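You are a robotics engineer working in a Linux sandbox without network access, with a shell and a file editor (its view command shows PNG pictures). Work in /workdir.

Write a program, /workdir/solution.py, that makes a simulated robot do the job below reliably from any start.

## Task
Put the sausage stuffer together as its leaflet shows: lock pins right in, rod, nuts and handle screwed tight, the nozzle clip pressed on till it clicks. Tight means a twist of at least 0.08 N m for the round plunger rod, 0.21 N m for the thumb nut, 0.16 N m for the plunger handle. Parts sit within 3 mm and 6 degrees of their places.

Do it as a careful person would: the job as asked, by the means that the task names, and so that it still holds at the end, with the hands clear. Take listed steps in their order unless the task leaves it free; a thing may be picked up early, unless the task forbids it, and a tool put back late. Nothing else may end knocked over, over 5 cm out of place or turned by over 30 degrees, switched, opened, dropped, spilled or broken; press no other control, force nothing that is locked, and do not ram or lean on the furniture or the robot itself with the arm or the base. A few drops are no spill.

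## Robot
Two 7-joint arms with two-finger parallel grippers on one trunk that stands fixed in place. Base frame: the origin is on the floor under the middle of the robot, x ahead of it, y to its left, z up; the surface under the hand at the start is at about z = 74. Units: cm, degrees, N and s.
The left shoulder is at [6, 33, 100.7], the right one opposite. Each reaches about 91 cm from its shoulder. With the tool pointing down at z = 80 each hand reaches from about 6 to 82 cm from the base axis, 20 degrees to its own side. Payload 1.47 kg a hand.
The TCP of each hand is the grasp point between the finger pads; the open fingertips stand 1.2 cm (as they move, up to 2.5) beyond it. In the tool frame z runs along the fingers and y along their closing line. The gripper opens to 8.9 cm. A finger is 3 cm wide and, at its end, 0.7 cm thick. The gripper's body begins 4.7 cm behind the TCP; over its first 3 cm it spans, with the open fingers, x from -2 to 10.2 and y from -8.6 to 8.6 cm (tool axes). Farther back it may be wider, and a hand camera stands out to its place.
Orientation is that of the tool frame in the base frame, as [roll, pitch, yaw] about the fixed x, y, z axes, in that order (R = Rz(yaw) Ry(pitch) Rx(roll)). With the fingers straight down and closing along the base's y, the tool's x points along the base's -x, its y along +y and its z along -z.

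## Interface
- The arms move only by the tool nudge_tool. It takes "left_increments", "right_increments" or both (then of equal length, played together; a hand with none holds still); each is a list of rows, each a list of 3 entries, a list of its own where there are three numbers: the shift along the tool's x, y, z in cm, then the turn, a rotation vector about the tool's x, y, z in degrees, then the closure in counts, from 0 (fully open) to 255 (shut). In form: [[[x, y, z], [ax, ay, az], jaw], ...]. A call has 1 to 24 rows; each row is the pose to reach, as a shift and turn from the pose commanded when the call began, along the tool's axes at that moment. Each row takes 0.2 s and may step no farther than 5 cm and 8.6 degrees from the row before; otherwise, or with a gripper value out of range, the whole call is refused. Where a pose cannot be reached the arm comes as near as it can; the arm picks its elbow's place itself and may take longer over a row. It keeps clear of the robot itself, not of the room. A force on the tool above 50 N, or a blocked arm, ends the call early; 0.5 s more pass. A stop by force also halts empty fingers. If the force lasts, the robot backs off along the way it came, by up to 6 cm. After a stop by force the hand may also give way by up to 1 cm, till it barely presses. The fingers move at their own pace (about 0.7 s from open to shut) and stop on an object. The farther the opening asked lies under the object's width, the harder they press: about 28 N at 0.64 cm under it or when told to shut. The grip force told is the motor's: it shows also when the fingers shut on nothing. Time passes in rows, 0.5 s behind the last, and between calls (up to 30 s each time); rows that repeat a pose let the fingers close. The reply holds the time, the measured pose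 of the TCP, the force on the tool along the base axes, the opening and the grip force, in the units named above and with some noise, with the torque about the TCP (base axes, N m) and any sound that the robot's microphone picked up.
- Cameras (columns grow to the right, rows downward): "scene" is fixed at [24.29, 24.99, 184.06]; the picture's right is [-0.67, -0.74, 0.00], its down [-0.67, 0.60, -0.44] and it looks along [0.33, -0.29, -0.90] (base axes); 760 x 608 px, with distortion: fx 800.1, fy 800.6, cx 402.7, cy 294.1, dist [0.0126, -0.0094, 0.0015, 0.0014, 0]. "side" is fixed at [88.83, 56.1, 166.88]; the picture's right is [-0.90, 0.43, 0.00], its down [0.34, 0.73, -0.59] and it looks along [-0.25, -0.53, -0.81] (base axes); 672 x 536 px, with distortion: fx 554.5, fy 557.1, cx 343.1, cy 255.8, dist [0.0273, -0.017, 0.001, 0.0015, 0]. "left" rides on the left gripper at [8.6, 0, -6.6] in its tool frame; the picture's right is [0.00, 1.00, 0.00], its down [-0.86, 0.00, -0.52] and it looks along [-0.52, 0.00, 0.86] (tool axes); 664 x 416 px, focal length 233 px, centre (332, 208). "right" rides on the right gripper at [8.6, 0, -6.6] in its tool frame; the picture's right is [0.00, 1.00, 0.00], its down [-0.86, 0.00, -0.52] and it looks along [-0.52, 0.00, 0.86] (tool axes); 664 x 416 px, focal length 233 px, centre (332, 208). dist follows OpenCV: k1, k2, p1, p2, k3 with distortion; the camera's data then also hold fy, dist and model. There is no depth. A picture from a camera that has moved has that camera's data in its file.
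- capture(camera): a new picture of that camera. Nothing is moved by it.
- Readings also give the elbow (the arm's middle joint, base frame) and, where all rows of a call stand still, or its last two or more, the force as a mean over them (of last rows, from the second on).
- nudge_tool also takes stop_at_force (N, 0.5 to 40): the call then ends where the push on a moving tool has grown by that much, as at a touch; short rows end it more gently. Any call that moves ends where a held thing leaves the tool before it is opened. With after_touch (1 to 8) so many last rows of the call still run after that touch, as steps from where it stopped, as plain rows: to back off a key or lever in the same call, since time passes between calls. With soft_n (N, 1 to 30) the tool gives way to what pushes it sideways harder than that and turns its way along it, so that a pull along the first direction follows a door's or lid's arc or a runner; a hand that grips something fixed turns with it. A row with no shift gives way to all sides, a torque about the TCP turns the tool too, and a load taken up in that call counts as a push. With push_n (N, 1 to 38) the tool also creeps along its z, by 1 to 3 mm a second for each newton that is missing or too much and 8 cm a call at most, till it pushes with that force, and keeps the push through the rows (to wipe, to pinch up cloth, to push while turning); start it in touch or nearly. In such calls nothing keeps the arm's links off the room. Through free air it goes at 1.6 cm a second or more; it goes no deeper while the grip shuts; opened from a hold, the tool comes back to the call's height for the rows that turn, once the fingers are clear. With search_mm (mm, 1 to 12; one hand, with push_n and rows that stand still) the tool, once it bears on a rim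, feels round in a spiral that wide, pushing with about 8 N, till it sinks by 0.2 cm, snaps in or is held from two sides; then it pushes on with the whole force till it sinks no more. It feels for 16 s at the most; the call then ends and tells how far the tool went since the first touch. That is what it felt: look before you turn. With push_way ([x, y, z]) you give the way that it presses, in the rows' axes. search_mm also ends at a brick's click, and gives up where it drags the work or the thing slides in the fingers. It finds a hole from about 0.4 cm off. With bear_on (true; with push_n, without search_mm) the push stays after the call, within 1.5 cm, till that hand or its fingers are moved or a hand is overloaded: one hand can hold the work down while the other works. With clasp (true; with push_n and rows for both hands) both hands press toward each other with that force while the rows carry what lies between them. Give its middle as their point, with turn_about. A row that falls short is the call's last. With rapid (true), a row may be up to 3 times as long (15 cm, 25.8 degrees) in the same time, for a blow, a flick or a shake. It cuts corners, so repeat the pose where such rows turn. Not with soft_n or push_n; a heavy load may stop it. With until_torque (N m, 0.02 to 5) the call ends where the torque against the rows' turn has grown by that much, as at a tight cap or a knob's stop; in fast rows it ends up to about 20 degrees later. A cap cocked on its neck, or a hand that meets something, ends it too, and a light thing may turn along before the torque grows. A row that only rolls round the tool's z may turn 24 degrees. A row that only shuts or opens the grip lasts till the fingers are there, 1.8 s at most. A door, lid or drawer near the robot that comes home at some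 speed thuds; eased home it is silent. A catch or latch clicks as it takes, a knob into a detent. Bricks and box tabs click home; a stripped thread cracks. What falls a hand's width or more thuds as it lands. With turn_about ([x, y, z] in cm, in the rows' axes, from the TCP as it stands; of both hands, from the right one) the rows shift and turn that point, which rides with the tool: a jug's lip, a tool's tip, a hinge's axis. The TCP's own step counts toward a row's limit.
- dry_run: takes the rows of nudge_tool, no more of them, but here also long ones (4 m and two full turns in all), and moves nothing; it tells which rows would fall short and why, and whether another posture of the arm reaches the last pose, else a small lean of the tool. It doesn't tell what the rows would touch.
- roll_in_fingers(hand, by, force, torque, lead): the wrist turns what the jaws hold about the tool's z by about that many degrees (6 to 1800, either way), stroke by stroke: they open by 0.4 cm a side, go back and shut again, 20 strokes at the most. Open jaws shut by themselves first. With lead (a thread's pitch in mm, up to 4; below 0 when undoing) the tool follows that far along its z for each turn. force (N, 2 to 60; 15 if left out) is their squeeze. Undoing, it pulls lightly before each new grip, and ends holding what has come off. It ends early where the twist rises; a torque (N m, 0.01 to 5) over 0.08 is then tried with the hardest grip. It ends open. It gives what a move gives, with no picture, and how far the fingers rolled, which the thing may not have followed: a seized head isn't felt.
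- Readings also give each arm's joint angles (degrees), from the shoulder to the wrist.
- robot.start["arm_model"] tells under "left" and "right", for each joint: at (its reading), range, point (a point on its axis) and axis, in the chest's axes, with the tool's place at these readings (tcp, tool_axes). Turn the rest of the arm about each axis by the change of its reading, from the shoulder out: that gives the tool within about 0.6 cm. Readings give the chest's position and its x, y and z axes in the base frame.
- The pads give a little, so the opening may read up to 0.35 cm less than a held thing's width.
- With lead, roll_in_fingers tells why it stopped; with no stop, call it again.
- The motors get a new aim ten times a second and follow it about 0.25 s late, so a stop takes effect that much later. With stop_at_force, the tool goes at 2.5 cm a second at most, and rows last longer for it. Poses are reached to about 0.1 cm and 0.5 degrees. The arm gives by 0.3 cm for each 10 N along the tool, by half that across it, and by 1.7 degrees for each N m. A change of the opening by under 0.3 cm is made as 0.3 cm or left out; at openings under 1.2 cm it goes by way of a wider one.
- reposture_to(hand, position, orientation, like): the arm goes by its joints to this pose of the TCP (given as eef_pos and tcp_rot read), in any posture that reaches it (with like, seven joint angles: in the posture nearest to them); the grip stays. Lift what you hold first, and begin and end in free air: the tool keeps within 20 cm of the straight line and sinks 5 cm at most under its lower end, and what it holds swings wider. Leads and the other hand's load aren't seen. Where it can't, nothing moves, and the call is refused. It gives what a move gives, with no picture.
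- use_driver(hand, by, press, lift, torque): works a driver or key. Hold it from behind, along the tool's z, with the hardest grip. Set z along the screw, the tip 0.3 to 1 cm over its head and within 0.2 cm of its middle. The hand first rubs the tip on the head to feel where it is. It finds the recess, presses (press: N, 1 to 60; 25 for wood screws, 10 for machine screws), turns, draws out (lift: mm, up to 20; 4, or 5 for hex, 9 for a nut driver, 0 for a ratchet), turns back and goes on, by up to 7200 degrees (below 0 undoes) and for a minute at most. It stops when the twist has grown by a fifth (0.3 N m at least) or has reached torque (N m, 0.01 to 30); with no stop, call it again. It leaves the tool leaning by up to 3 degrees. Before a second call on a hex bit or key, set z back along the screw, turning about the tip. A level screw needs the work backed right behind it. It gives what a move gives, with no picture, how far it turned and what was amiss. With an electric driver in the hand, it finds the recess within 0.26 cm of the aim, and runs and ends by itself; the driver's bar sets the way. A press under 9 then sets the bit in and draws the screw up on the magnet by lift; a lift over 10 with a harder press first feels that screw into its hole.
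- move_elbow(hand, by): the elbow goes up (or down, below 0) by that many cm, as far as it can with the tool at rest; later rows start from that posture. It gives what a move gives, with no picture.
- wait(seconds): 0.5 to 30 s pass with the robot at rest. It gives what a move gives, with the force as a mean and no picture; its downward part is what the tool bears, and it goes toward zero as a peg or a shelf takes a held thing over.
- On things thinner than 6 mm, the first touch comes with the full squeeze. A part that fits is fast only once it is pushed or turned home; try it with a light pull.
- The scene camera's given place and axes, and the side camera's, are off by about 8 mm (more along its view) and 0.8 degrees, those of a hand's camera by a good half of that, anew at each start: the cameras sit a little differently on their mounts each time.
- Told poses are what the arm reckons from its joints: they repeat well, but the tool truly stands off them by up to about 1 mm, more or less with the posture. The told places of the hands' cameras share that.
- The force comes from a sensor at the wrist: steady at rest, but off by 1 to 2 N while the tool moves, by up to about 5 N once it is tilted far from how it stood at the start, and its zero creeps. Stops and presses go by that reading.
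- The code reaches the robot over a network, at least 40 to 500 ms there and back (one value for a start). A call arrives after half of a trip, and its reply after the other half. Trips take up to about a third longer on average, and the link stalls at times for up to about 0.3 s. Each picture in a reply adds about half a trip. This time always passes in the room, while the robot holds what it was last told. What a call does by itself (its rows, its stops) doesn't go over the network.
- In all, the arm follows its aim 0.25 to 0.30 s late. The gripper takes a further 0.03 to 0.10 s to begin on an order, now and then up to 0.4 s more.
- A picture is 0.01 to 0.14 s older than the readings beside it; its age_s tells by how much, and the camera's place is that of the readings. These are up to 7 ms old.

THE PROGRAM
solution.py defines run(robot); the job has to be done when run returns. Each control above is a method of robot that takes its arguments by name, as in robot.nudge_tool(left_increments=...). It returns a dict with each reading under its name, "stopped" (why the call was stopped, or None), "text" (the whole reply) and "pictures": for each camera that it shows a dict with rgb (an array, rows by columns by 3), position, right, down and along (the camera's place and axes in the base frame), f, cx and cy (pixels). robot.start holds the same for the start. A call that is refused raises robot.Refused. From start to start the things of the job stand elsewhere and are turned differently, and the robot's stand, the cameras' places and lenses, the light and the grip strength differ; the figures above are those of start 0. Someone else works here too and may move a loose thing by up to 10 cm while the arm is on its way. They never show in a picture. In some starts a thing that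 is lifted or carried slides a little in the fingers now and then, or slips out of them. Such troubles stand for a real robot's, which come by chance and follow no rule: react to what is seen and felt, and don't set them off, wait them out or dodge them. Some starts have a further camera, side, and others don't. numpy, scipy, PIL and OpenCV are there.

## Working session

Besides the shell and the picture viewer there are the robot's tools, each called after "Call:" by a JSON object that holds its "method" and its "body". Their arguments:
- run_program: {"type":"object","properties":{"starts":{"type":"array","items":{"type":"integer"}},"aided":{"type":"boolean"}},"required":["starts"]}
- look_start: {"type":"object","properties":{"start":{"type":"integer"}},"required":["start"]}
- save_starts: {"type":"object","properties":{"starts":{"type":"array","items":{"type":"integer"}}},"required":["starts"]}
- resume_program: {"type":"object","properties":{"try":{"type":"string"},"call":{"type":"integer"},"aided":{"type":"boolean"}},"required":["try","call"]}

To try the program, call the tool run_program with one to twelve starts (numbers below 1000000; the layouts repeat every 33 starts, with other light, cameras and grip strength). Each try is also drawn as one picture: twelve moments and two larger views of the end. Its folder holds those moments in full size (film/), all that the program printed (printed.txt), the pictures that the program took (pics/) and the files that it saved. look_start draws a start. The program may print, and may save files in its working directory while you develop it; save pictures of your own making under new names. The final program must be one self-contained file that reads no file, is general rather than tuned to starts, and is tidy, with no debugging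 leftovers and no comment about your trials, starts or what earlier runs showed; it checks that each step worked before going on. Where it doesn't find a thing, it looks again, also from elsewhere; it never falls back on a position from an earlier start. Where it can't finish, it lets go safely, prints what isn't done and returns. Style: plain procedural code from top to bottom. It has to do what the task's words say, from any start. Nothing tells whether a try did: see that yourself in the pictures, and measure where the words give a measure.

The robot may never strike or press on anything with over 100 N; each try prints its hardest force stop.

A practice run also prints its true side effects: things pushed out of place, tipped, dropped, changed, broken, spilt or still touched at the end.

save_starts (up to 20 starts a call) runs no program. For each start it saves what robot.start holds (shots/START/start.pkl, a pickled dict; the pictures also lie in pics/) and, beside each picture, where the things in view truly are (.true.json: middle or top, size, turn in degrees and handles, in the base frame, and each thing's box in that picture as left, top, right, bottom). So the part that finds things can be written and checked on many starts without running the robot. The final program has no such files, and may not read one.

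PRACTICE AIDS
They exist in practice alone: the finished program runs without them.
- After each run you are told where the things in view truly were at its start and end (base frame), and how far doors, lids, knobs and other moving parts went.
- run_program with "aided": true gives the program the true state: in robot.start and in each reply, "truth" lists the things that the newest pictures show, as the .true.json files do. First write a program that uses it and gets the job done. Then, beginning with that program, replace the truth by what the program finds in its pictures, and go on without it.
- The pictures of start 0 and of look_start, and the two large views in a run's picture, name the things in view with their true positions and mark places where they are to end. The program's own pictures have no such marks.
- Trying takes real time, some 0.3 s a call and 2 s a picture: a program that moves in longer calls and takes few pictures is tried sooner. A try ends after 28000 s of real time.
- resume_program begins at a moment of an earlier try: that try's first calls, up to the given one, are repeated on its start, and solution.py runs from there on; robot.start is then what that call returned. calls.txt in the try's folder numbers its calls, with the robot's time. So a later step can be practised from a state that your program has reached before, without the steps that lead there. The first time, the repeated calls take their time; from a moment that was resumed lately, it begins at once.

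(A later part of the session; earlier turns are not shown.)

```bash
cd /workdir; cat src/30_vision* src/66_locate*
```

```text
# ---------------------------------------------------------------- pictures
# A view holds a hand camera's picture, the tool's pose and the opening when it was taken.

MOUNT = shift(8.62, 0, -6.6) @ turn(y=-31.1) @ turn(z=90)
mounts = {hand: MOUNT for hand in HANDS}
wood_tints = {}


def tints(rgb):
    """Red over green, green over blue and brightness, all as logarithms."""
    logs = np.log(cv2.GaussianBlur(rgb.astype(np.float32), (0, 0), 0.6) + 6)
    return logs[..., 0] - logs[..., 1], logs[..., 1] - logs[..., 2], logs[..., 1]


def learn_wood(hand, picture):
    """The bench fills most of the first picture; all colours are judged against it."""
    warm, yellow, _ = (plane[40:230, 130:530].ravel() for plane in tints(picture["rgb"]))
    tint = np.median(warm), np.median(yellow)
    for width in (0.15, 0.1, 0.06):
        near = np.hypot(warm - tint[0], yellow - tint[1]) < width
        tint = np.median(warm[near]), np.median(yellow[near])
    wood_tints[hand] = tint


def colour_maps(hand, rgb):
    """For each colour of the kit, how much each pixel looks like it."""
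    warm, yellow, light = tints(rgb)
    warm, yellow = warm - wood_tints[hand][0], yellow - wood_tints[hand][1]
    wood = (np.hypot(warm, yellow) < 0.11).astype(np.float32)
    level = np.median(light[wood > 0]) if wood.sum() > 500 else np.percentile(light, 70)
    total, weight = (cv2.resize(cv2.GaussianBlur(cv2.resize(plane, (42, 26), interpolation=cv2.INTER_AREA), (0, 0), 3),
                                wood.shape[::-1]) for plane in (wood * light, wood))
    light = light - (total + 0.05 * level) / (weight + 0.05)
    red = ramp(warm, 0.15, 0.55) * ramp(yellow, 0.4, 0.15)
    blue = ramp(-warm - yellow, 0.7, 1.2)
    black = ramp(-light - yellow, 0.6, 1.3) * ramp(warm, 0.3, 0.12) * (1 - blue)
    white = ramp(-yellow, 0.1, 0.26) * ramp(light, -0.35, 0.05) * ramp(warm, 0.15, 0) * (1 - blue)
    return np.dstack([0 * red, red, ramp(yellow, 0.15, 0.65), blue, black, white]).astype(np.float32)


def make_view(hand, picture, tool, width):
    rgb = cv2.GaussianBlur(picture["rgb"].astype(np.float32), (0, 0), 0.5)
    shades = np.dstack([rgb.mean(2), 1.6 * (rgb[..., 0] - rgb[..., 1]), 1.6 * (rgb[..., 1] - rgb[..., 2])])
    return {"hand": hand, "tool": tool, "width": width, "shades": shades, "colours": colour_maps(hand, picture["rgb"]),
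            "f": picture["f"], "centre": np.array([picture["cx"], picture["cy"]]) - 0.5}


def camera_of(view):
    return view["tool"] @ mounts[view["hand"]]


def pixels_of(view, seen):
    """The pixels of points that are given in the camera's axes."""
    return view["centre"] + view["f"] * seen[..., :2] / np.maximum(seen[..., 2:], 0.1)


def sample(image, pixels):
    flat = pixels.reshape(len(pixels), -1, 2).astype(np.float32)
    values = cv2.remap(image, flat, None, cv2.INTER_LINEAR, borderMode=cv2.BORDER_REPLICATE)
    return values.reshape(pixels.shape[:-1] + image.shape[2:])


def outline(view, model, pose, others, camera=None, thin=1):
    """The model's edge points that the camera can see, with their outward normals in the picture."""
    into_camera = inverse(camera_of(view) if camera is None else camera) @ pose
    eye = inverse(into_camera)[:3, 3]
    edges = model["edges"][::thin]
    sight = unit(eye - edges[:, :3])
    first, second = (edges[:, 6:9] * sight).sum(1), (edges[:, 9:12] * sight).sum(1)
    smooth = ~edges[:, 6:12].any(1)
    rim = smooth | ((first > 0) != (second > 0))
    keep = rim | ((np.minimum(first, second) > 0.15) & (edges[:, 12] < 0.12))
    edges, sight, rim, smooth = edges[keep], sight[keep], rim[keep], smooth[keep]
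    faces = edges[:, 6:9] + edges[:, 9:12]
    out = unit(np.cross(edges[:, 3:6], sight))
    out[(out * faces).sum(1) < 0] *= -1
    square = np.cross(edges[:, 3:6], np.cross(eye - edges[:, :3], edges[:, 3:6]))
    lean = np.minimum(edges[:, 12:13] / np.linalg.norm(square, axis=1, keepdims=True), 0.99)
    out = np.sqrt(1 - lean ** 2) * out + lean * unit(square)
    points = edges[:, :3] + edges[:, 12:13] * np.where(rim[:, None], out, unit(faces))
    seen = apply(into_camera, points)
    pixels = pixels_of(view, seen)
    along = pixels_of(view, apply(into_camera, points + 0.01 * edges[:, 3:6])) - pixels
    normals = unit(along[:, ::-1] * (1, -1))
    normals[(normals * (pixels_of(view, apply(into_camera, points + 0.01 * out)) - pixels)).sum(1) < 0] *= -1
    keep = (seen[:, 2] > 1) & (pixels > 4).all(1) & (pixels < np.array(view["shades"].shape[1::-1]) - 5).all(1)
    keep &= np.linalg.norm(np.cross(edges[:, 3:6], sight), axis=1) > 0.25
    keep[keep] = ~hidden(model["solids"], eye, points[keep] + 0.03 * sight[keep])
    keep[keep] = ~hidden(moved_solids(others, inverse(pose)), eye, points[keep] + 0.2 * sight[keep], margin=-0.03)
    free = rim.copy()
    free[keep] &= ~hidden(model["solids"], eye, points[keep] + 0.12 * out[keep], beyond=3)
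    return {"points": points[keep], "pixels": pixels[keep], "normals": normals[keep], "free": free[keep],
            "colour": np.where(free, edges[:, 13], STEEL)[keep].astype(int)}


def match_edges(view, edge, reach):
    """For each edge point, where along its normal the picture has an edge, and how clear that is."""
    offsets = np.arange(-reach - 2, reach + 2.1, 0.5)
    across = edge["normals"][:, None, ::-1] * (1, -1)
    line = edge["pixels"][:, None] + offsets[:, None] * edge["normals"][:, None]
    shades = sum(sample(view["shades"], line + side * across) for side in (-1.2, 0, 1.2)) / 3
    slope = np.linalg.norm(shades[:, 2:] - shades[:, :-2], axis=2)
    peak = (slope[:, 3:-3] >= slope[:, 2:-4]) & (slope[:, 3:-3] > slope[:, 4:-2])
    sharp = slope[:, 3:-3] - 0.35 * (slope[:, :-6] + slope[:, 6:])
    clear = np.maximum(sharp, 0) / (shades[:, 4:-4, 0] + 12)
    clear = clear / (clear + 0.06)
    for colour in set(edge["colour"]) - {STEEL}:
        rows = edge["colour"] == colour
        likeness = sample(np.ascontiguousarray(view["colours"][..., colour]), line[rows])
        clear[rows] *= 0.3 + 0.9 * np.clip(likeness[:, :-8] - likeness[:, 8:], -0.2, 0.8)
    best = (peak * clear * np.exp(-0.5 * (offsets[4:-4] / reach) ** 2)).argmax(1)
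    rows = np.arange(len(best))
    before, at, after = (slope[rows, best + k] for k in (2, 3, 4))
    fine = np.clip(0.25 * (after - before) / np.maximum(2 * at - before - after, 1e-6), -0.25, 0.25)
    return offsets[4:-4][best] + fine, (peak * clear)[rows, best]


def fit(scenes, spread, reaches, first=0.0):
    """Find the numbers that bring modelled edges onto the pictured ones.

    scenes(numbers) lists (view, camera, model, pose, other solids); the numbers are expected
    within their spread of zero. Returns them, the share of edges met, and their count.
    """
    spread = np.asarray(spread, float)
    numbers, share, count = first + np.zeros(len(spread)), 0.0, 0
    for reach in reaches:
        now = scenes(numbers)
        nudged = [scenes(numbers + 1e-3 * row) for row in np.eye(len(spread))]
        slopes, misses, weights = [], [], []
        for index, (view, camera, model, pose, others) in enumerate(now):
            edge = outline(view, model, pose, others, camera)
            if len(edge["points"]) < 4:
                continue
            miss, clear = match_edges(view, edge, reach)
            moves = [pixels_of(view, apply(inverse(scene[index][1]) @ scene[index][3], edge["points"])) - edge["pixels"]
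                     for scene in nudged]
            slopes.append((np.array(moves) * edge["normals"]).sum(2).T / 1e-3)
            misses.append(miss)
            weights.append(clear ** 2)
        if not slopes:
            return numbers, 0.0, 0
        slopes, misses, weights = np.vstack(slopes), np.hstack(misses), np.hstack(weights)
        step = np.zeros(len(spread))
        for scale in np.linspace(reach, max(0.5, reach / 5), 5):
            trust = weights / (1 + ((misses - slopes @ step) / scale) ** 2) ** 2
            step = np.linalg.solve((slopes.T * trust) @ slopes + np.diag(spread ** -2), slopes.T @ (trust * misses) - numbers / spread ** 2)
        numbers = numbers + step
        share = np.mean(ramp(np.sqrt(weights), 0.15, 0.5) * ramp(abs(misses - slopes @ step), 1.6, 0.8))
        count = len(misses)
    return numbers, share, count


# ---------------------------------------------------------------- finding the things

CELL = 4.0
IN_CELL = np.array([(x, y, 0) for x, y in itertools.product(np.arange(-1.75, 2, 0.5), repeat=2)])
RAISED = {"gasket": 1.2, "seal": 1.2, "nozzle": 1.0, "post": 0.8, "rod": 0.8}      # by their rails, cradle and rack
LYING, LEANING = (0.6, 0.6, 0.1, 0.5, 0.5, 6), (0.6, 0.6, 0.5, 8, 8, 6)
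WELL_SEEN = 0.55
LARGEST_FIRST = ("base", "post 1", "post 2", "rod", "barrel", "piston", "nozzle", "gasket", "seal", "crossbar", "handle", "clip",
                 "pin 1", "pin 2", "nut 1", "nut 2")


def edge_maps(view):
    """For eight outward directions and each colour, how clearly the picture shows such an edge near every other pixel."""
    if "maps" not in view:
        planes = cv2.GaussianBlur(np.dstack([view["shades"], view["colours"]]), (0, 0), 0.7)
        down, right = np.gradient(planes, axis=(0, 1))
        maps = []
        for cosine, sine in about_z(np.arange(0, 360, 45))[:, :2, 0].astype(np.float32):
            out, along = cosine * right + sine * down, cosine * down[..., :3] - sine * right[..., :3]
            clear = np.maximum(np.linalg.norm(out[..., :3], axis=2) - 0.7 * np.linalg.norm(along, axis=2), 0) / (planes[..., 0] + 12)
            tint = 0.3 + 0.9 * np.clip(-3 * out[..., 3:], -0.2, 0.8)
            tint[..., STEEL] = 0.7
            maps.append(cv2.GaussianBlur(cv2.dilate(tint * (clear / (clear + 0.04))[..., None], np.ones((3, 3))), (0, 0), 1.3)[::2, ::2])
        view["maps"] = np.array(maps) - 0.6 * cv2.GaussianBlur(np.mean(maps, axis=0), (0, 0), 4)
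    return view["maps"]


def map_index(view, points):
    pixels = pixels_of(view, apply(inverse(camera_of(view)), points))[..., ::-1]
    return np.moveaxis(np.clip(pixels / 2 + 0.5, 0, np.array(edge_maps(view).shape[1:3]) - 1).astype(int), -1, 0)


def views_of(point, views, others, count):
    """The nearest views that show a point."""
    showing = [view for view in views if on_bench(view, point[None])[1][0] and not hidden(others, camera_of(view)[:3, 3], point[None])[0]]
    return sorted(showing, key=lambda view: np.linalg.norm(camera_of(view)[:3, 3] - point))[:count]


def support(model, pose, views):
    """How well the pictures bear out a pose, for each small shift of it within its cell."""
    total, count = np.zeros(len(IN_CELL)), 12
    for view in views:
        edge = outline(view, model, pose, model["solids"][:0], thin=1 + len(model["edges"]) // 160)
        rows, columns = map_index(view, apply(pose, edge["points"]) + IN_CELL[:, None])
        total += edge_maps(view)[np.round(heading(edge["normals"].T) / 45).astype(int) % 8, rows, columns, edge["colour"]].sum(1)
        count += len(edge["points"])
    return total / count


def turned(name, rests):
    """These rests in all headings that look different."""
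    kind, poses = kind_of(name), []
    size = np.linalg.norm(part_skin(kind)[:, :3] - middle_of(name), axis=1).max()
    for rest in rests:
        twins = [rest @ twin @ inverse(rest) for twin in SYMMETRIES.get(kind, ()) if kind != "base"]
        period = min([heading(twin[:, 0]) % 360 for twin in twins[1:] if twin[2, 2] > 0.999], default=360)
        count = 1 if period < 20 else int(period * np.clip(size / 90, 1 / 22, 1 / 9)) + 1
        poses += [turn(z=period * step / count) @ rest for step in range(count)]
    return poses


def taken_up(name, pose):
    """Whether another thing is known to be where this one would lie."""
    others = solids_of(other for other in places if other not in (name, "rack", "rails", "cradle"))
    return np.mean(distances(others, apply(pose, part_skin(kind_of(name))[:, :3])).min(0, initial=9) < 0.15) > 0.3


def sweep(name, poses, views, xs=(24, 98), ys=(-60, 54)):
    """The likeliest places of a thing that lies in one of these poses, the best first."""
    model, others, found = shape_of(name), solids_of(other for other in places if other != name), []
    colour = np.bincount(model["edges"][:, 13].astype(int), minlength=6).dot(np.diag((0.01, 1, 1, 1, 1, 1))).argmax()
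    for x, y in itertools.product(np.arange(*xs, CELL), np.arange(max(ys[0], ROOM["wall"] + 3), ys[1], CELL)):
        point = apply(shift(x, y) @ poses[0], middle_of(name))
        near = views_of(point + Z, views, others, 3)
        if near and (len(poses) < 5 or np.mean([edge_maps(view)[(..., *map_index(view, point + 1.7 * IN_CELL), colour)].max() for view in near]) > 0.3):
            for pose in poses:
                scores = support(model, shift(x, y) @ pose, near)
                found.append((scores.max(), shift(*IN_CELL[scores.argmax()] + (x, y, 0)) @ pose))
    best = []
    for _, pose in sorted(found, key=lambda pair: -pair[0]):
        if len(best) < 8 and all(apart(other, pose) > 1.5 for other in best) and not taken_up(name, pose):
            best.append(pose)
    return best


def judged(name, pose, views, spread=LYING):
    """Fit a thing to the nearest pictures. Returns its pose and how well they show it."""
    middle, others = apply(pose, middle_of(name)), solids_of(other for other in places if other != name)
    pose, share = fit_pose(shape_of(name), pose, views_of(middle + Z, views, others, 5), others, spread, shift(*middle), 2)
    return pose, 0.0 if taken_up(name, pose) else share


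def best_judged(name, poses, views, spread=LYING):
    return max((judged(name, pose, views, spread) for pose in poses), key=lambda result: result[1], default=(None, 0.0))


def find(name, views):
    """Search for a part: lying as it does in the kit, then in any other way, then on its seat or on top of something."""
    rests, kind = rests_of(name), kind_of(name)
    usual = [shift(z=RAISED[kind]) @ resting(name, np.eye(4))] if kind in RAISED else rests[:1]
    pose, share = best_judged(name, sweep(name, turned(name, usual), views), views)
    for more, spread in ((rests[kind not in RAISED:], LYING), ([shift(z=1.4) @ rest for rest in rests], LEANING)):
        if share < 0.72 and more:
            poses = sweep(name, turned(name, more), views) + [seat_of(name), shift(z=0.8) @ seat_of(name)]
            other, better = best_judged(name, poses, views, spread)
            pose, share = (other, better) if better > share + 0.04 * (spread == LEANING) else (pose, share)
    if share > WELL_SEEN:
        places[name] = pose
        del lost[name]
        places.update({part: seat_of(part) for part in fitted if name == "base"})


def take_stock(views):
    """Check each loose part against the pictures, and search for those that are not where they were."""
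    for name in loose_parts():
        pose, share = judged(name, places[name], views)
        if share > WELL_SEEN:
            places[name] = pose
        elif 0 < share < 0.4:
            note_lost(name, places[name])
    for name in LARGEST_FIRST:
        if name in lost:
            find(name, views)


def find_lost():
    """Look over the whole bench and then closely where a part was last, and again from elsewhere, till all are found."""
    for offset in ((0, 0), (5, -7), (-4, 7)):
        places.update({"missing " + name: shift(*point[:2], BENCH + 1.5 + 2 * middle_of(name)[2]) for name, point in lost.items()})
        views = bench_views("left", offset) + bench_views("right", offset)
        for point in lost.values() if any(offset) else ():
            views += close_views("left", np.r_[point[:2], BENCH + 2]) + close_views("right", np.r_[point[:2], BENCH + 2])
        for name in lost:
            del places["missing " + name]
        take_stock(views)
        if not lost:
            return
    raise Trouble("the " + " and the ".join(lost) + " cannot be found")


def find_base(views):
    """The base is the first thing to be found, as it tells how the cameras sit on the hands."""
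    for pose in sweep("base", turned("base", rests_of("base")), views)[:3]:
        places["base"] = pose
        mounts.update({hand: MOUNT for hand in HANDS})
        calibrate(views)
        pose, share = best_judged("base", [places["base"] @ twin for twin in TWO_WAYS], views)
        if share > WELL_SEEN:
            places["base"] = pose
            return True
    places.clear()
    return False


def find_fixtures(views):
    """The leaflets, and the rack with what stands in it."""
    for name in ("leaflet 1", "leaflet 2"):
        poses = [resting(name, turn(z=yaw)) for yaw in range(-18, 19, 3)]
        pose, share = best_judged(name, sweep(name, poses, views, (68, 98), (-40, 84)), views)
        places.update({name: pose} if share > 0.45 else {})
    pose, share = best_judged("full_rack", sweep("full_rack", turned("full_rack", rests_of("full_rack")), views), views)
    if share > 0.45:
        places.update({name: pose @ stand for name, stand in IN_RACK.items()}, rack=pose)


def survey():
    """Find everything on the bench."""
    views = []
    for offset in ((0, 0), (5, -7), (-4, 7)):
        places.clear()
        places["unknown"] = shift(z=BENCH)
        views += bench_views("left", offset) + bench_views("right", offset)
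        del places["unknown"]
        if find_base(views):
            break
    else:
        raise Trouble("the base cannot be found")
    find_fixtures(views)
    lost.update({name: np.array(MEETING_PLACE) for name in SEATS if name not in places})
    take_stock(views)
    if lost:
        find_lost()
    gasket, seal = places["gasket"][:3, 3], places["seal"][:3, 3]
    places["rails"] = shift(*(0.53 * gasket + 0.47 * seal)[:2], BENCH) @ turn(z=heading(gasket - seal) - 90)
    places["cradle"] = shift(*places["nozzle"][:2, 3], BENCH) @ turn(z=heading(places["nozzle"][:3, 0]))
    for hand in ("right", "left"):
        views += close_views(hand, apply(places["base"], (-1, 0, 4)))
    calibrate(views)
    for kind in ("post", "pin", "nut"):
        places[kind + " 2"], places[kind + " 1"] = sorted((places[kind + " 1"], places[kind + " 2"]), key=lambda pose: pose[1, 3])
```

```bash
cd /workdir; cat src/25_arm* src/40_motion*
```

```text
# ---------------------------------------------------------------- the arms

SHOULDERS = {"left": np.array([6.0, 33.0, 100.7]), "right": np.array([6.0, -33.0, 100.7])}
SIGNS = {"left": np.array([-1, 1, -1, 1, -1, 1, -1]), "right": np.ones(7)}
LOWEST, HIGHEST = np.array([-175, -116, -175, -3, -175, -95, -175]), np.array([175, 118, 175, 181, 175, 178, 175])
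UPPER_ARM, FOREARM, WRIST, FLANGE = np.array([(5.25, 0, 29.3), (-7.75, 0, 34.25), (-7.6, 0, 9.7), (0, 0, 14.97)])
ELBOW_BALLS = np.array([(0, 0, 0, 6.5), (0, -8, 0, 5), (-3.5, -4.5, 5, 5), (-7.75, -1, 10, 5.2), (-7.75, 0, 15, 5), (-7.75, 0, 20, 4.8)])
WRIST_BALLS = np.array([(0, -3.5, -10, 4.4), (0, -6, -5, 4.2), (0, -6, 0, 4.5), (0, 0, 0, 6)])
WIDEST = 8.88
DOWN = turn(y=180)
ROOM = {}        # the y of the wall on the right, and the solids of that wall, the bench and the robot's trunk


def set_wall(y):
    solids = joined(box((15, 140), (-120, 120), (40, BENCH)), box((36, 140), (y - 30, y), (40, 200)), box((-30, 14), (-14, 14), (40, 150)))["solids"]
    ROOM.update(wall=y, solids=solids)


def about_y(angles):
    return Rotation.from_rotvec(np.outer(angles, (0, 1, 0)), degrees=True).as_matrix()


def about_z(angles):
    return Rotation.from_rotvec(np.outer(angles, (0, 0, 1)), degrees=True).as_matrix()


def forward(hand, postures):
    """For rows of joint angles: the tool's poses, and balls that cover the arm from the elbow to the wrist."""
    q = (np.atleast_2d(postures) * SIGNS[hand]).T
    axes = about_z(q[0]) @ about_y(q[1]) @ about_z(q[2])
    elbows = SHOULDERS[hand] + axes @ UPPER_ARM
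    axes = axes @ about_y(q[3])
    wrists = elbows + axes @ FOREARM
    mirror = (1, SIGNS[hand][0], 1)
    near = elbows[:, :, None] + axes @ (ELBOW_BALLS[:, :3] * mirror).T
    axes = axes @ about_z(q[4])
    far = wrists[:, :, None] + axes @ (WRIST_BALLS[:, :3] * mirror).T
    balls = np.tile(np.vstack([ELBOW_BALLS, WRIST_BALLS]), (len(axes), 1, 1))
    balls[:, :, :3] = np.dstack([near, far]).transpose(0, 2, 1)
    axes = axes @ about_y(q[5])
    tools = np.tile(np.eye(4), (len(axes), 1, 1))
    tools[:, :3, 3], tools[:, :3, :3] = wrists + axes @ (WRIST + FLANGE), axes @ about_z(q[6] + 180)
    return tools, balls


def wall_room(hand, postures):
    """How far the arm stays from the wall on the right."""
    balls = forward(hand, postures)[1]
    return (balls[:, :, 1] - balls[:, :, 3]).min(1) - ROOM["wall"]


def spare_reach(hand, tool):
    """How much farther the arm could stretch at this pose of the tool."""
    x, y, z = apply(inverse(tool), SHOULDERS[hand])
    return np.linalg.norm(UPPER_ARM) + np.linalg.norm(FOREARM) - np.hypot(z + WRIST[2] + FLANGE[2], np.hypot(x, y) + WRIST[0])


def postures_for(hand, tool):
    """Rows of joint angles that give this pose, one set for each angle of the last joint."""
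    last = np.tile(np.arange(-172.0, 173, 2), 2)
    branch = np.repeat((1, -1), len(last) // 2)
    palm = tool[:3, :3] @ about_z(180 - last)
    wrist = tool[:3, 3] - SHOULDERS[hand] - palm @ (WRIST + FLANGE)
    upper, fore = np.linalg.norm(UPPER_ARM), np.linalg.norm(FOREARM)
    cosine = ((wrist ** 2).sum(1) - upper ** 2 - fore ** 2) / (2 * upper * fore)
    bend = np.degrees(np.arccos(np.clip(cosine, -1, 1))) + angle_between(UPPER_ARM, FOREARM)
    local = about_y(-bend) @ UPPER_ARM + FOREARM
    hinge = palm[:, :, 1]
    level = wrist - hinge * (wrist * hinge).sum(1, keepdims=True)
    along = local[:, 2] / np.linalg.norm(level, axis=1)
    fine = (abs(cosine) < 1) & (abs(along) < 1)
    if not fine.any():
        return np.zeros((0, 7))
    last, branch, palm, wrist, bend, local, hinge, level, along = (
        values[fine] for values in (last, branch, palm, wrist, bend, local, hinge, level, along))
    z = along[:, None] * unit(level) + (branch * np.sqrt(1 - along ** 2))[:, None] * np.cross(hinge, unit(level))
    x = (wrist - local[:, 2:] * z) / local[:, :1]
    elbow = np.stack([x, np.cross(z, x), z], axis=2)
    top, end = elbow @ about_y(-bend), elbow.transpose(0, 2, 1) @ palm
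    rest = np.c_[bend, np.degrees([np.arctan2(-end[:, 0, 1], end[:, 1, 1]), np.arctan2(-end[:, 2, 0], end[:, 2, 2])]).T, last]
    rows = np.vstack([np.c_[np.degrees([np.arctan2(s * top[:, 1, 2], s * top[:, 0, 2]), s * np.arccos(np.clip(top[:, 2, 2], -1, 1)),
                                        np.arctan2(s * top[:, 2, 1], -s * top[:, 2, 0])]).T, rest] for s in SIDES]) * SIGNS[hand]
    return rows[((rows > LOWEST + 3) & (rows < HIGHEST - 3)).all(1)]


def strain(hand, postures):
    """How awkward postures are: twisted, near a joint's stop, nearly straight or near the wall."""
    margin = np.minimum(postures - LOWEST, HIGHEST - postures)
    beside = wall_room(hand, postures) if len(postures) else np.zeros(0)
    twist = (postures[:, 2] / 45) ** 2 + (postures[:, 0] / 110) ** 2 + (postures[:, 4] / 110) ** 2
    stops = (2 * ramp(margin, 30, 5) ** 2 + 5 * ramp(margin, 14, 3) ** 2).sum(1)
    return twist + stops + 3 * ramp(postures[:, 3], 60, 25) ** 2 + np.where(beside < 2, np.inf, 3 * ramp(beside, 6, 2) ** 2)


def fingertip(width):
    """How far the fingertips stand beyond the TCP."""
    return np.sqrt(5.5 ** 2 - (width / 2 - 0.9) ** 2) - 3.0


def pad_shape(width):
    y, tip = width / 2, fingertip(width)
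    return both_sides(joined(box((-1.5, 1.5), (y, y + 0.7), (tip - 4, tip)), box((-0.8, 0.8), (y + 0.6, y + 1.3), (tip - 4, tip - 0.9))))


def linkage_shape(width):
    y, tip = width / 2, fingertip(width)
    return both_sides(joined(box((-1.45, 1.45), (y + 0.2, y + 1.9), (tip - 5.2, tip - 3.8)), box((-1.2, 1.2), (y, y + 3.4), (tip - 7, tip - 5.2)),
                             box((-0.7, 0.7), (y + 2, y + 5.2), (tip - 8.6, tip - 6.3))))


HOUSING = joined(box((-2.4, 2.9), (-5.1, 5.1), (-8.2, -4.85)), box((-3.7, 3.5), (-5.1, 5.1), (-15, -8.2)),
                 box((-5.6, -3.2), (-1.7, 1.7), (-11.8, -8.2)))
CAMERA = joined(box((7.1, 10.6), (-1.2, 1.2), (-9.9, -6.7)), box((3.5, 7.5), (-0.5, 0.5), (-12.6, -9.2)))


def skin(model, step, margin=0.0):
    """Balls all over a shape's surface, as rows of centre and radius."""
    points = []
    for solid in model["solids"]:
        xs, ys, zs = (np.linspace(-half, half, int(2 * half / step) + 2) for half in solid[12:15])
        if solid[15] < 99:
            angles = np.linspace(0, 2 * np.pi, int(6 * solid[15] / step) + 4, endpoint=False)
            grid = np.array([(solid[15] * np.cos(angle), solid[15] * np.sin(angle), z) for angle in angles for z in zs])
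        else:
            grid = np.array(list(itertools.product(xs, ys, zs)))
            grid = grid[(abs(grid) > solid[12:15] - 1e-6).any(1)]
        points.append(apply(inverse(solid[:12].reshape(3, 4)), grid))
    points = np.vstack(points)
    return np.c_[points, np.full(len(points), margin)]


HOUSING_SKIN = np.vstack([skin(HOUSING, 2.1, 0.6), skin(CAMERA, 1.8, 0.5), [(0, 0, z, 5.5) for z in (-18, -22, -26)]])


@functools.lru_cache(maxsize=None)
def finger_skin(width):
    return np.vstack([skin(pad_shape(width), 0.9), skin(linkage_shape(width), 1.5, 0.3)])


@functools.lru_cache(maxsize=None)
def linkage_skin(width):
    return np.vstack([skin(linkage_shape(width), 4, 0.3), skin(joined(HOUSING, CAMERA), 9, 0.6)])


@functools.lru_cache(maxsize=None)
def part_skin(kind):
    return skin(SHAPES[kind], 1.0)


def placed(balls, pose):
    return np.c_[apply(pose, balls[:, :3]), balls[:, 3]]


# ---------------------------------------------------------------- what is known, and moving about

link = {}        # the robot
sounds = []      # what the microphone has picked up
arms = {}        # for each hand its latest readings and the pose that it was told to hold
places = {}      # the pose of each thing that lies or stands somewhere
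held = {}        # for each hand with a part in it, the part's name and its pose in the tool's frame
lost = {}        # for each part whose place is not known, where it was last
fitted = []      # the parts that are on the base
tried = []       # the grips that have been tried in this step, so that another one is preferred next


class Trouble(Exception):
    """A step did not go as planned."""


def take_readings(reply):
    for hand in HANDS:
        pose = shift(*reply[hand + "_eef_pos"])
        pose[:3, :3] = Rotation.from_euler("xyz", reply[hand + "_tcp_rot"], degrees=True).as_matrix()
        arms.setdefault(hand, {"aim": pose, "jaw": 0, "crept": False}).update(
            pose=pose, joints=np.array(reply[hand + "_joint angles"]), width=reply[hand + "_grip_width"],
            squeeze=reply[hand + "_grip_force"], force=np.array(reply[hand + "_wrist_force"]), torque=np.array(reply[hand + "_torque"]))


def order(control, **arguments):
    reply = getattr(link["robot"], control)(**arguments)
    take_readings(reply)
    sounds.append(str(reply.get("heard", "")))
    return reply


def note_lost(name, pose):
    lost[name] = apply(pose, middle_of(name))
    if name != "base":
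        places.pop(name, None)


def check_loads():
    """Notice a part that has slipped out of the fingers."""
    for hand, (name, grip) in list(held.items()):
        if arms[hand]["jaw"] == 255 and arms[hand]["width"] < 0.5 * arms[hand]["gripped"]:
            del held[hand]
            note_lost(name, arms[hand]["pose"] @ grip)
            raise Trouble(f"the {name} slipped out of the fingers")


def nudge(hand, steps, **options):
    """Play rows of six numbers each, counted from the pose that the hand was told to hold."""
    arm = arms[hand]
    rows = [[[float(value) for value in step[:3]], [float(value) for value in step[3:]], arm["jaw"]] for step in steps]
    reply = order("nudge_tool", **{hand + "_increments": rows}, **options)
    arm["aim"] = stepped(arm["aim"], steps[-1])
    miss = abs(step_between(arm["aim"], arm["pose"]))
    if reply["stopped"] or arm["crept"] or "push_n" in options or any("out of reach" in key for key in reply) or miss[3:].max() > 4:
        arm["aim"] = arm["pose"]
    arm["crept"] = "push_n" in options or (arm["crept"] and not np.any(steps))
    check_loads()
    return reply


def glide(hand, goal, pace=2.0, **options):
    """Move the tool in a straight line, by at most pace cm a row. Returns whether it got there."""
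    for _ in range(12):
        step, crept = step_between(arms[hand]["aim"], goal), arms[hand]["crept"]
        count = int(max(np.linalg.norm(step[:3]) / pace, np.linalg.norm(step[3:]) / 6)) + 1
        stopped = nudge(hand, [step * row / count for row in range(1, min(count, 24) + 1)], **options)["stopped"]
        if stopped and "left the tool" not in stopped:
            return False
        if count <= 24 and not stopped and not crept:
            break
    return np.linalg.norm(arms[hand]["pose"][:3, 3] - goal[:3, 3]) < 0.8


def set_jaws(hand, width):
    arms[hand]["jaw"] = int(np.clip(round(255 * (1 - width / WIDEST)), 0, 255))
    return nudge(hand, [np.zeros(6)])


def hand_solids(hand, tool):
    """The hand and what it holds."""
    width = arms[hand]["width"]
    load = [moved(shape_of(held[hand][0]), held[hand][1])] if hand in held else []
    return moved_solids(joined(pad_shape(width), linkage_shape(width), HOUSING, *load)["solids"], tool)


def arm_solids(hand):
    (tool,), (balls,) = forward(hand, arms[hand]["joints"])
    elbow, wrist = balls[0, :3], balls[-1, :3]
    forearm = moved(tube(7, -6, np.linalg.norm(wrist - elbow) + 6), aimed(elbow, wrist - elbow, (0, 1, 0)))
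    return np.vstack([hand_solids(hand, tool), joined(forearm, moved(joined(CAMERA, tube(5.5, -30, -15)), tool))["solids"]])


def solids_of(names):
    return np.vstack([np.zeros((0, 17))] + [moved_solids(shape_of(name)["solids"], places[name]) for name in names])


def obstacles(*without):
    return np.vstack([ROOM["solids"], solids_of(name for name in places if name not in without)])


def hand_gap(solids, tool, width):
    return min(gap(solids, placed(finger_skin(round(width, 1)), tool)), gap(solids, placed(HOUSING_SKIN, tool)))


def arm_gap(hand, posture, solids):
    """The room round the whole arm, with its load, in this posture."""
    (tool,), (balls,) = forward(hand, posture)
    load = [gap(solids, placed(part_skin(kind_of(held[hand][0])), tool @ held[hand][1]))] if hand in held else []
    return min(hand_gap(solids, tool, arms[hand]["width"]), gap(solids, balls), *load)


def best_posture(hand, tool, solids=None, like=None, onward=()):
    """The least awkward posture for a pose and for moving on from it to the onward poses, and its cost.

    With like, one that is near that posture.
    """
    postures = postures_for(hand, tool)
    costs, ways, best = strain(hand, postures), [postures], (None, np.inf)
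    for further in (postures_for(hand, pose) for pose in onward):
        if not len(further):
            return best
        apart = np.linalg.norm(postures[:, None] - further, axis=2)
        ways.append(further[apart.argmin(1)])
        costs = np.maximum(costs, strain(hand, ways[-1]) + np.where(apart.min(1) > 45, np.inf, 0))
    if like is not None:
        costs = 0.1 * costs + (((postures - like) / 30) ** 2).sum(1)
    for index in np.argsort(costs)[:60:3]:
        if costs[index] >= best[1]:
            break
        space = 4.0 if solids is None else gap(solids, np.vstack(forward(hand, [way[index] for way in ways])[1]))
        if space > 0.5 * len(onward) and costs[index] + (4 - space) / 2 < best[1]:
            best = postures[index], costs[index] + (4 - space) / 2
    return best


def raised(hand, posture, height, aside=(0, 0)):
    """A like posture with the tool higher up, drawn in as far as the arm's reach demands."""
    tool = shift(*aside, height) @ forward(hand, posture)[0][0]
    while spare_reach(hand, tool) < 2 and tool[0, 3] > 25:
        tool = shift(*unit((SHOULDERS[hand] - tool[:3, 3]) * (1, 1, 0))) @ tool
    higher = best_posture(hand, tool, like=posture)[0]
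    return posture if higher is None else higher


def route_risk(hand, route, solids):
    """By how much the arm lacks the room that it should have on its way through these postures."""
    way = np.vstack([np.linspace(one, two, int(abs(two - one).max() / 2.5) + 2) for one, two in zip(route, route[1:])])
    tools = forward(hand, way)[0]
    ends = [(0.8 * arm_gap(hand, way[end], solids), tools[end, :3, 3]) for end in (0, -1)]
    beside = wall_room(hand, way)
    if (beside < np.minimum(1.8, beside[0] - 0.05 + 0.15 * abs(way - way[0])[:, :4].max(1))).any():
        return np.inf
    risk, skip = 0.0, 0
    for posture, tool in zip(way, tools):
        skip -= 1
        if skip < 0:
            need = min(2.5, *(min(space, 1.0) + 0.12 * np.linalg.norm(tool[:3, 3] - place) for space, place in ends))
            space = arm_gap(hand, posture, solids)
            risk, skip = max(risk, need - space), int(space >= 4)
        if risk > 3:
            break
    return risk


def way_out(hand, posture, solids):
    """The posture in the open that is easiest to get to from one that is hemmed in."""
    options = [raised(hand, posture, height, reach * turn(z=angle)[:2, 0]) for height, reach in ((6, 9), (14, 7), (20, 12)) for angle in range(0, 360, 45)]
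    return min(options, key=lambda option: route_risk(hand, [posture, option], solids) - 0.3 * arm_gap(hand, option, solids))


def routes(hand, start, end, solids):
    """Lists of postures that lead from one to another, the simplest first."""
    yield [start, end]
    for height in (0, 7, 14):
        yield [start, raised(hand, (start + end) / 2, height), end]
    for height in (6, 12, 20, 28):
        one, two = raised(hand, start, height), raised(hand, end, height)
        yield from ([start, one, end], [start, two, end], [start, one, two, end], [start, one, raised(hand, (one + two) / 2, 8), two, end])
    one, two = way_out(hand, start, solids), way_out(hand, end, solids)
    yield from ([start, one, two, end], *([start, one, raised(hand, (one + two) / 2, height), two, end] for height in (0, 8, 16)))
    for spread in np.random.default_rng(len(tried)).normal(size=(150, 7)):
        via = np.clip((one + two) / 2 + spread * (20, 15, 25, 15, 20, 20, 10), LOWEST + 8, HIGHEST - 8)
        if forward(hand, via)[0][0, 0, 3] > 28 and via[3] > 30:
            yield [start, one, via, two, end]


def swings_wide(hand, posture):
    """Whether the tool would stray from the straight line by more than the robot allows on the way to a posture."""
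    way = forward(hand, np.linspace(arms[hand]["joints"], posture, 15))[0][:, :3, 3]
    return np.linalg.norm(way - np.linspace(way[0], way[-1], 15), axis=1).max() > 15 or way[:, 2].min() < way[[0, -1], 2].min() - 3.5


def repose(hand, tool, posture):
    """Go by the joints to a pose; where the robot would refuse that, in shorter stages."""
    angles = Rotation.from_matrix(tool[:3, :3]).as_euler("xyz", degrees=True)
    reply = None
    if not swings_wide(hand, posture):
        with contextlib.suppress(link["robot"].Refused):
            reply = order("reposture_to", hand=hand, position=tool[:3, 3].tolist(), orientation=angles.tolist(), like=posture.tolist())
    if reply is None and abs(posture - arms[hand]["joints"]).max() > 25:
        middle = (posture + arms[hand]["joints"]) / 2
        repose(hand, forward(hand, middle)[0][0], middle)
        return repose(hand, tool, posture)
    blocked = reply["stopped"] if reply else not glide(hand, tool, stop_at_force=10)
    blocked = blocked or np.linalg.norm(arms[hand]["force"]) > 14
    arms[hand].update(aim=arms[hand]["pose"] if blocked else tool, crept=False)
    check_loads()
    if blocked:
        raise Trouble(f"the {hand} arm met something on its way")


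def tuck_in(hand):
    """Swing the elbow away from the wall while the tool stays where it is."""
    postures = postures_for(hand, arms[hand]["pose"])
    postures = postures[wall_room(hand, postures) > 4]
    repose(hand, arms[hand]["pose"], postures[np.linalg.norm(postures - arms[hand]["joints"], axis=1).argmin()])


def travel(hand, tool, posture=None):
    """Bring the tool to a pose in free air, round whatever is in the way."""
    if wall_room(hand, arms[hand]["joints"])[0] < 1.5:
        tuck_in(hand)
    solids = np.vstack([obstacles(), arm_solids(OTHER[hand])])
    end = best_posture(hand, tool, solids, posture)[0]
    if end is None or arm_gap(hand, end, solids) < 0:
        raise Trouble(f"the {hand} arm cannot reach where it should go")
    best = np.inf, None
    for route in routes(hand, arms[hand]["joints"], end, solids):
        best = min(best, (route_risk(hand, route, solids), route), key=lambda pair: pair[0])
        if best[0] <= 0:
            break
    if best[0] > 1.5:
        raise Trouble(f"the {hand} arm has no clear way")
    for via in best[1][1:-1]:
        repose(hand, forward(hand, via)[0][0], via)
    repose(hand, tool, end)


def rest_pose(hand):
    return shift(34, 31 if hand == "left" else -27, 104) @ turn(z=180) @ DOWN


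def make_way_for(hand):
    """Send the other arm back to its own side."""
    other = OTHER[hand]
    if np.linalg.norm(arms[other]["pose"][:3, 3] - rest_pose(other)[:3, 3]) > 2:
        travel(other, rest_pose(other))
```

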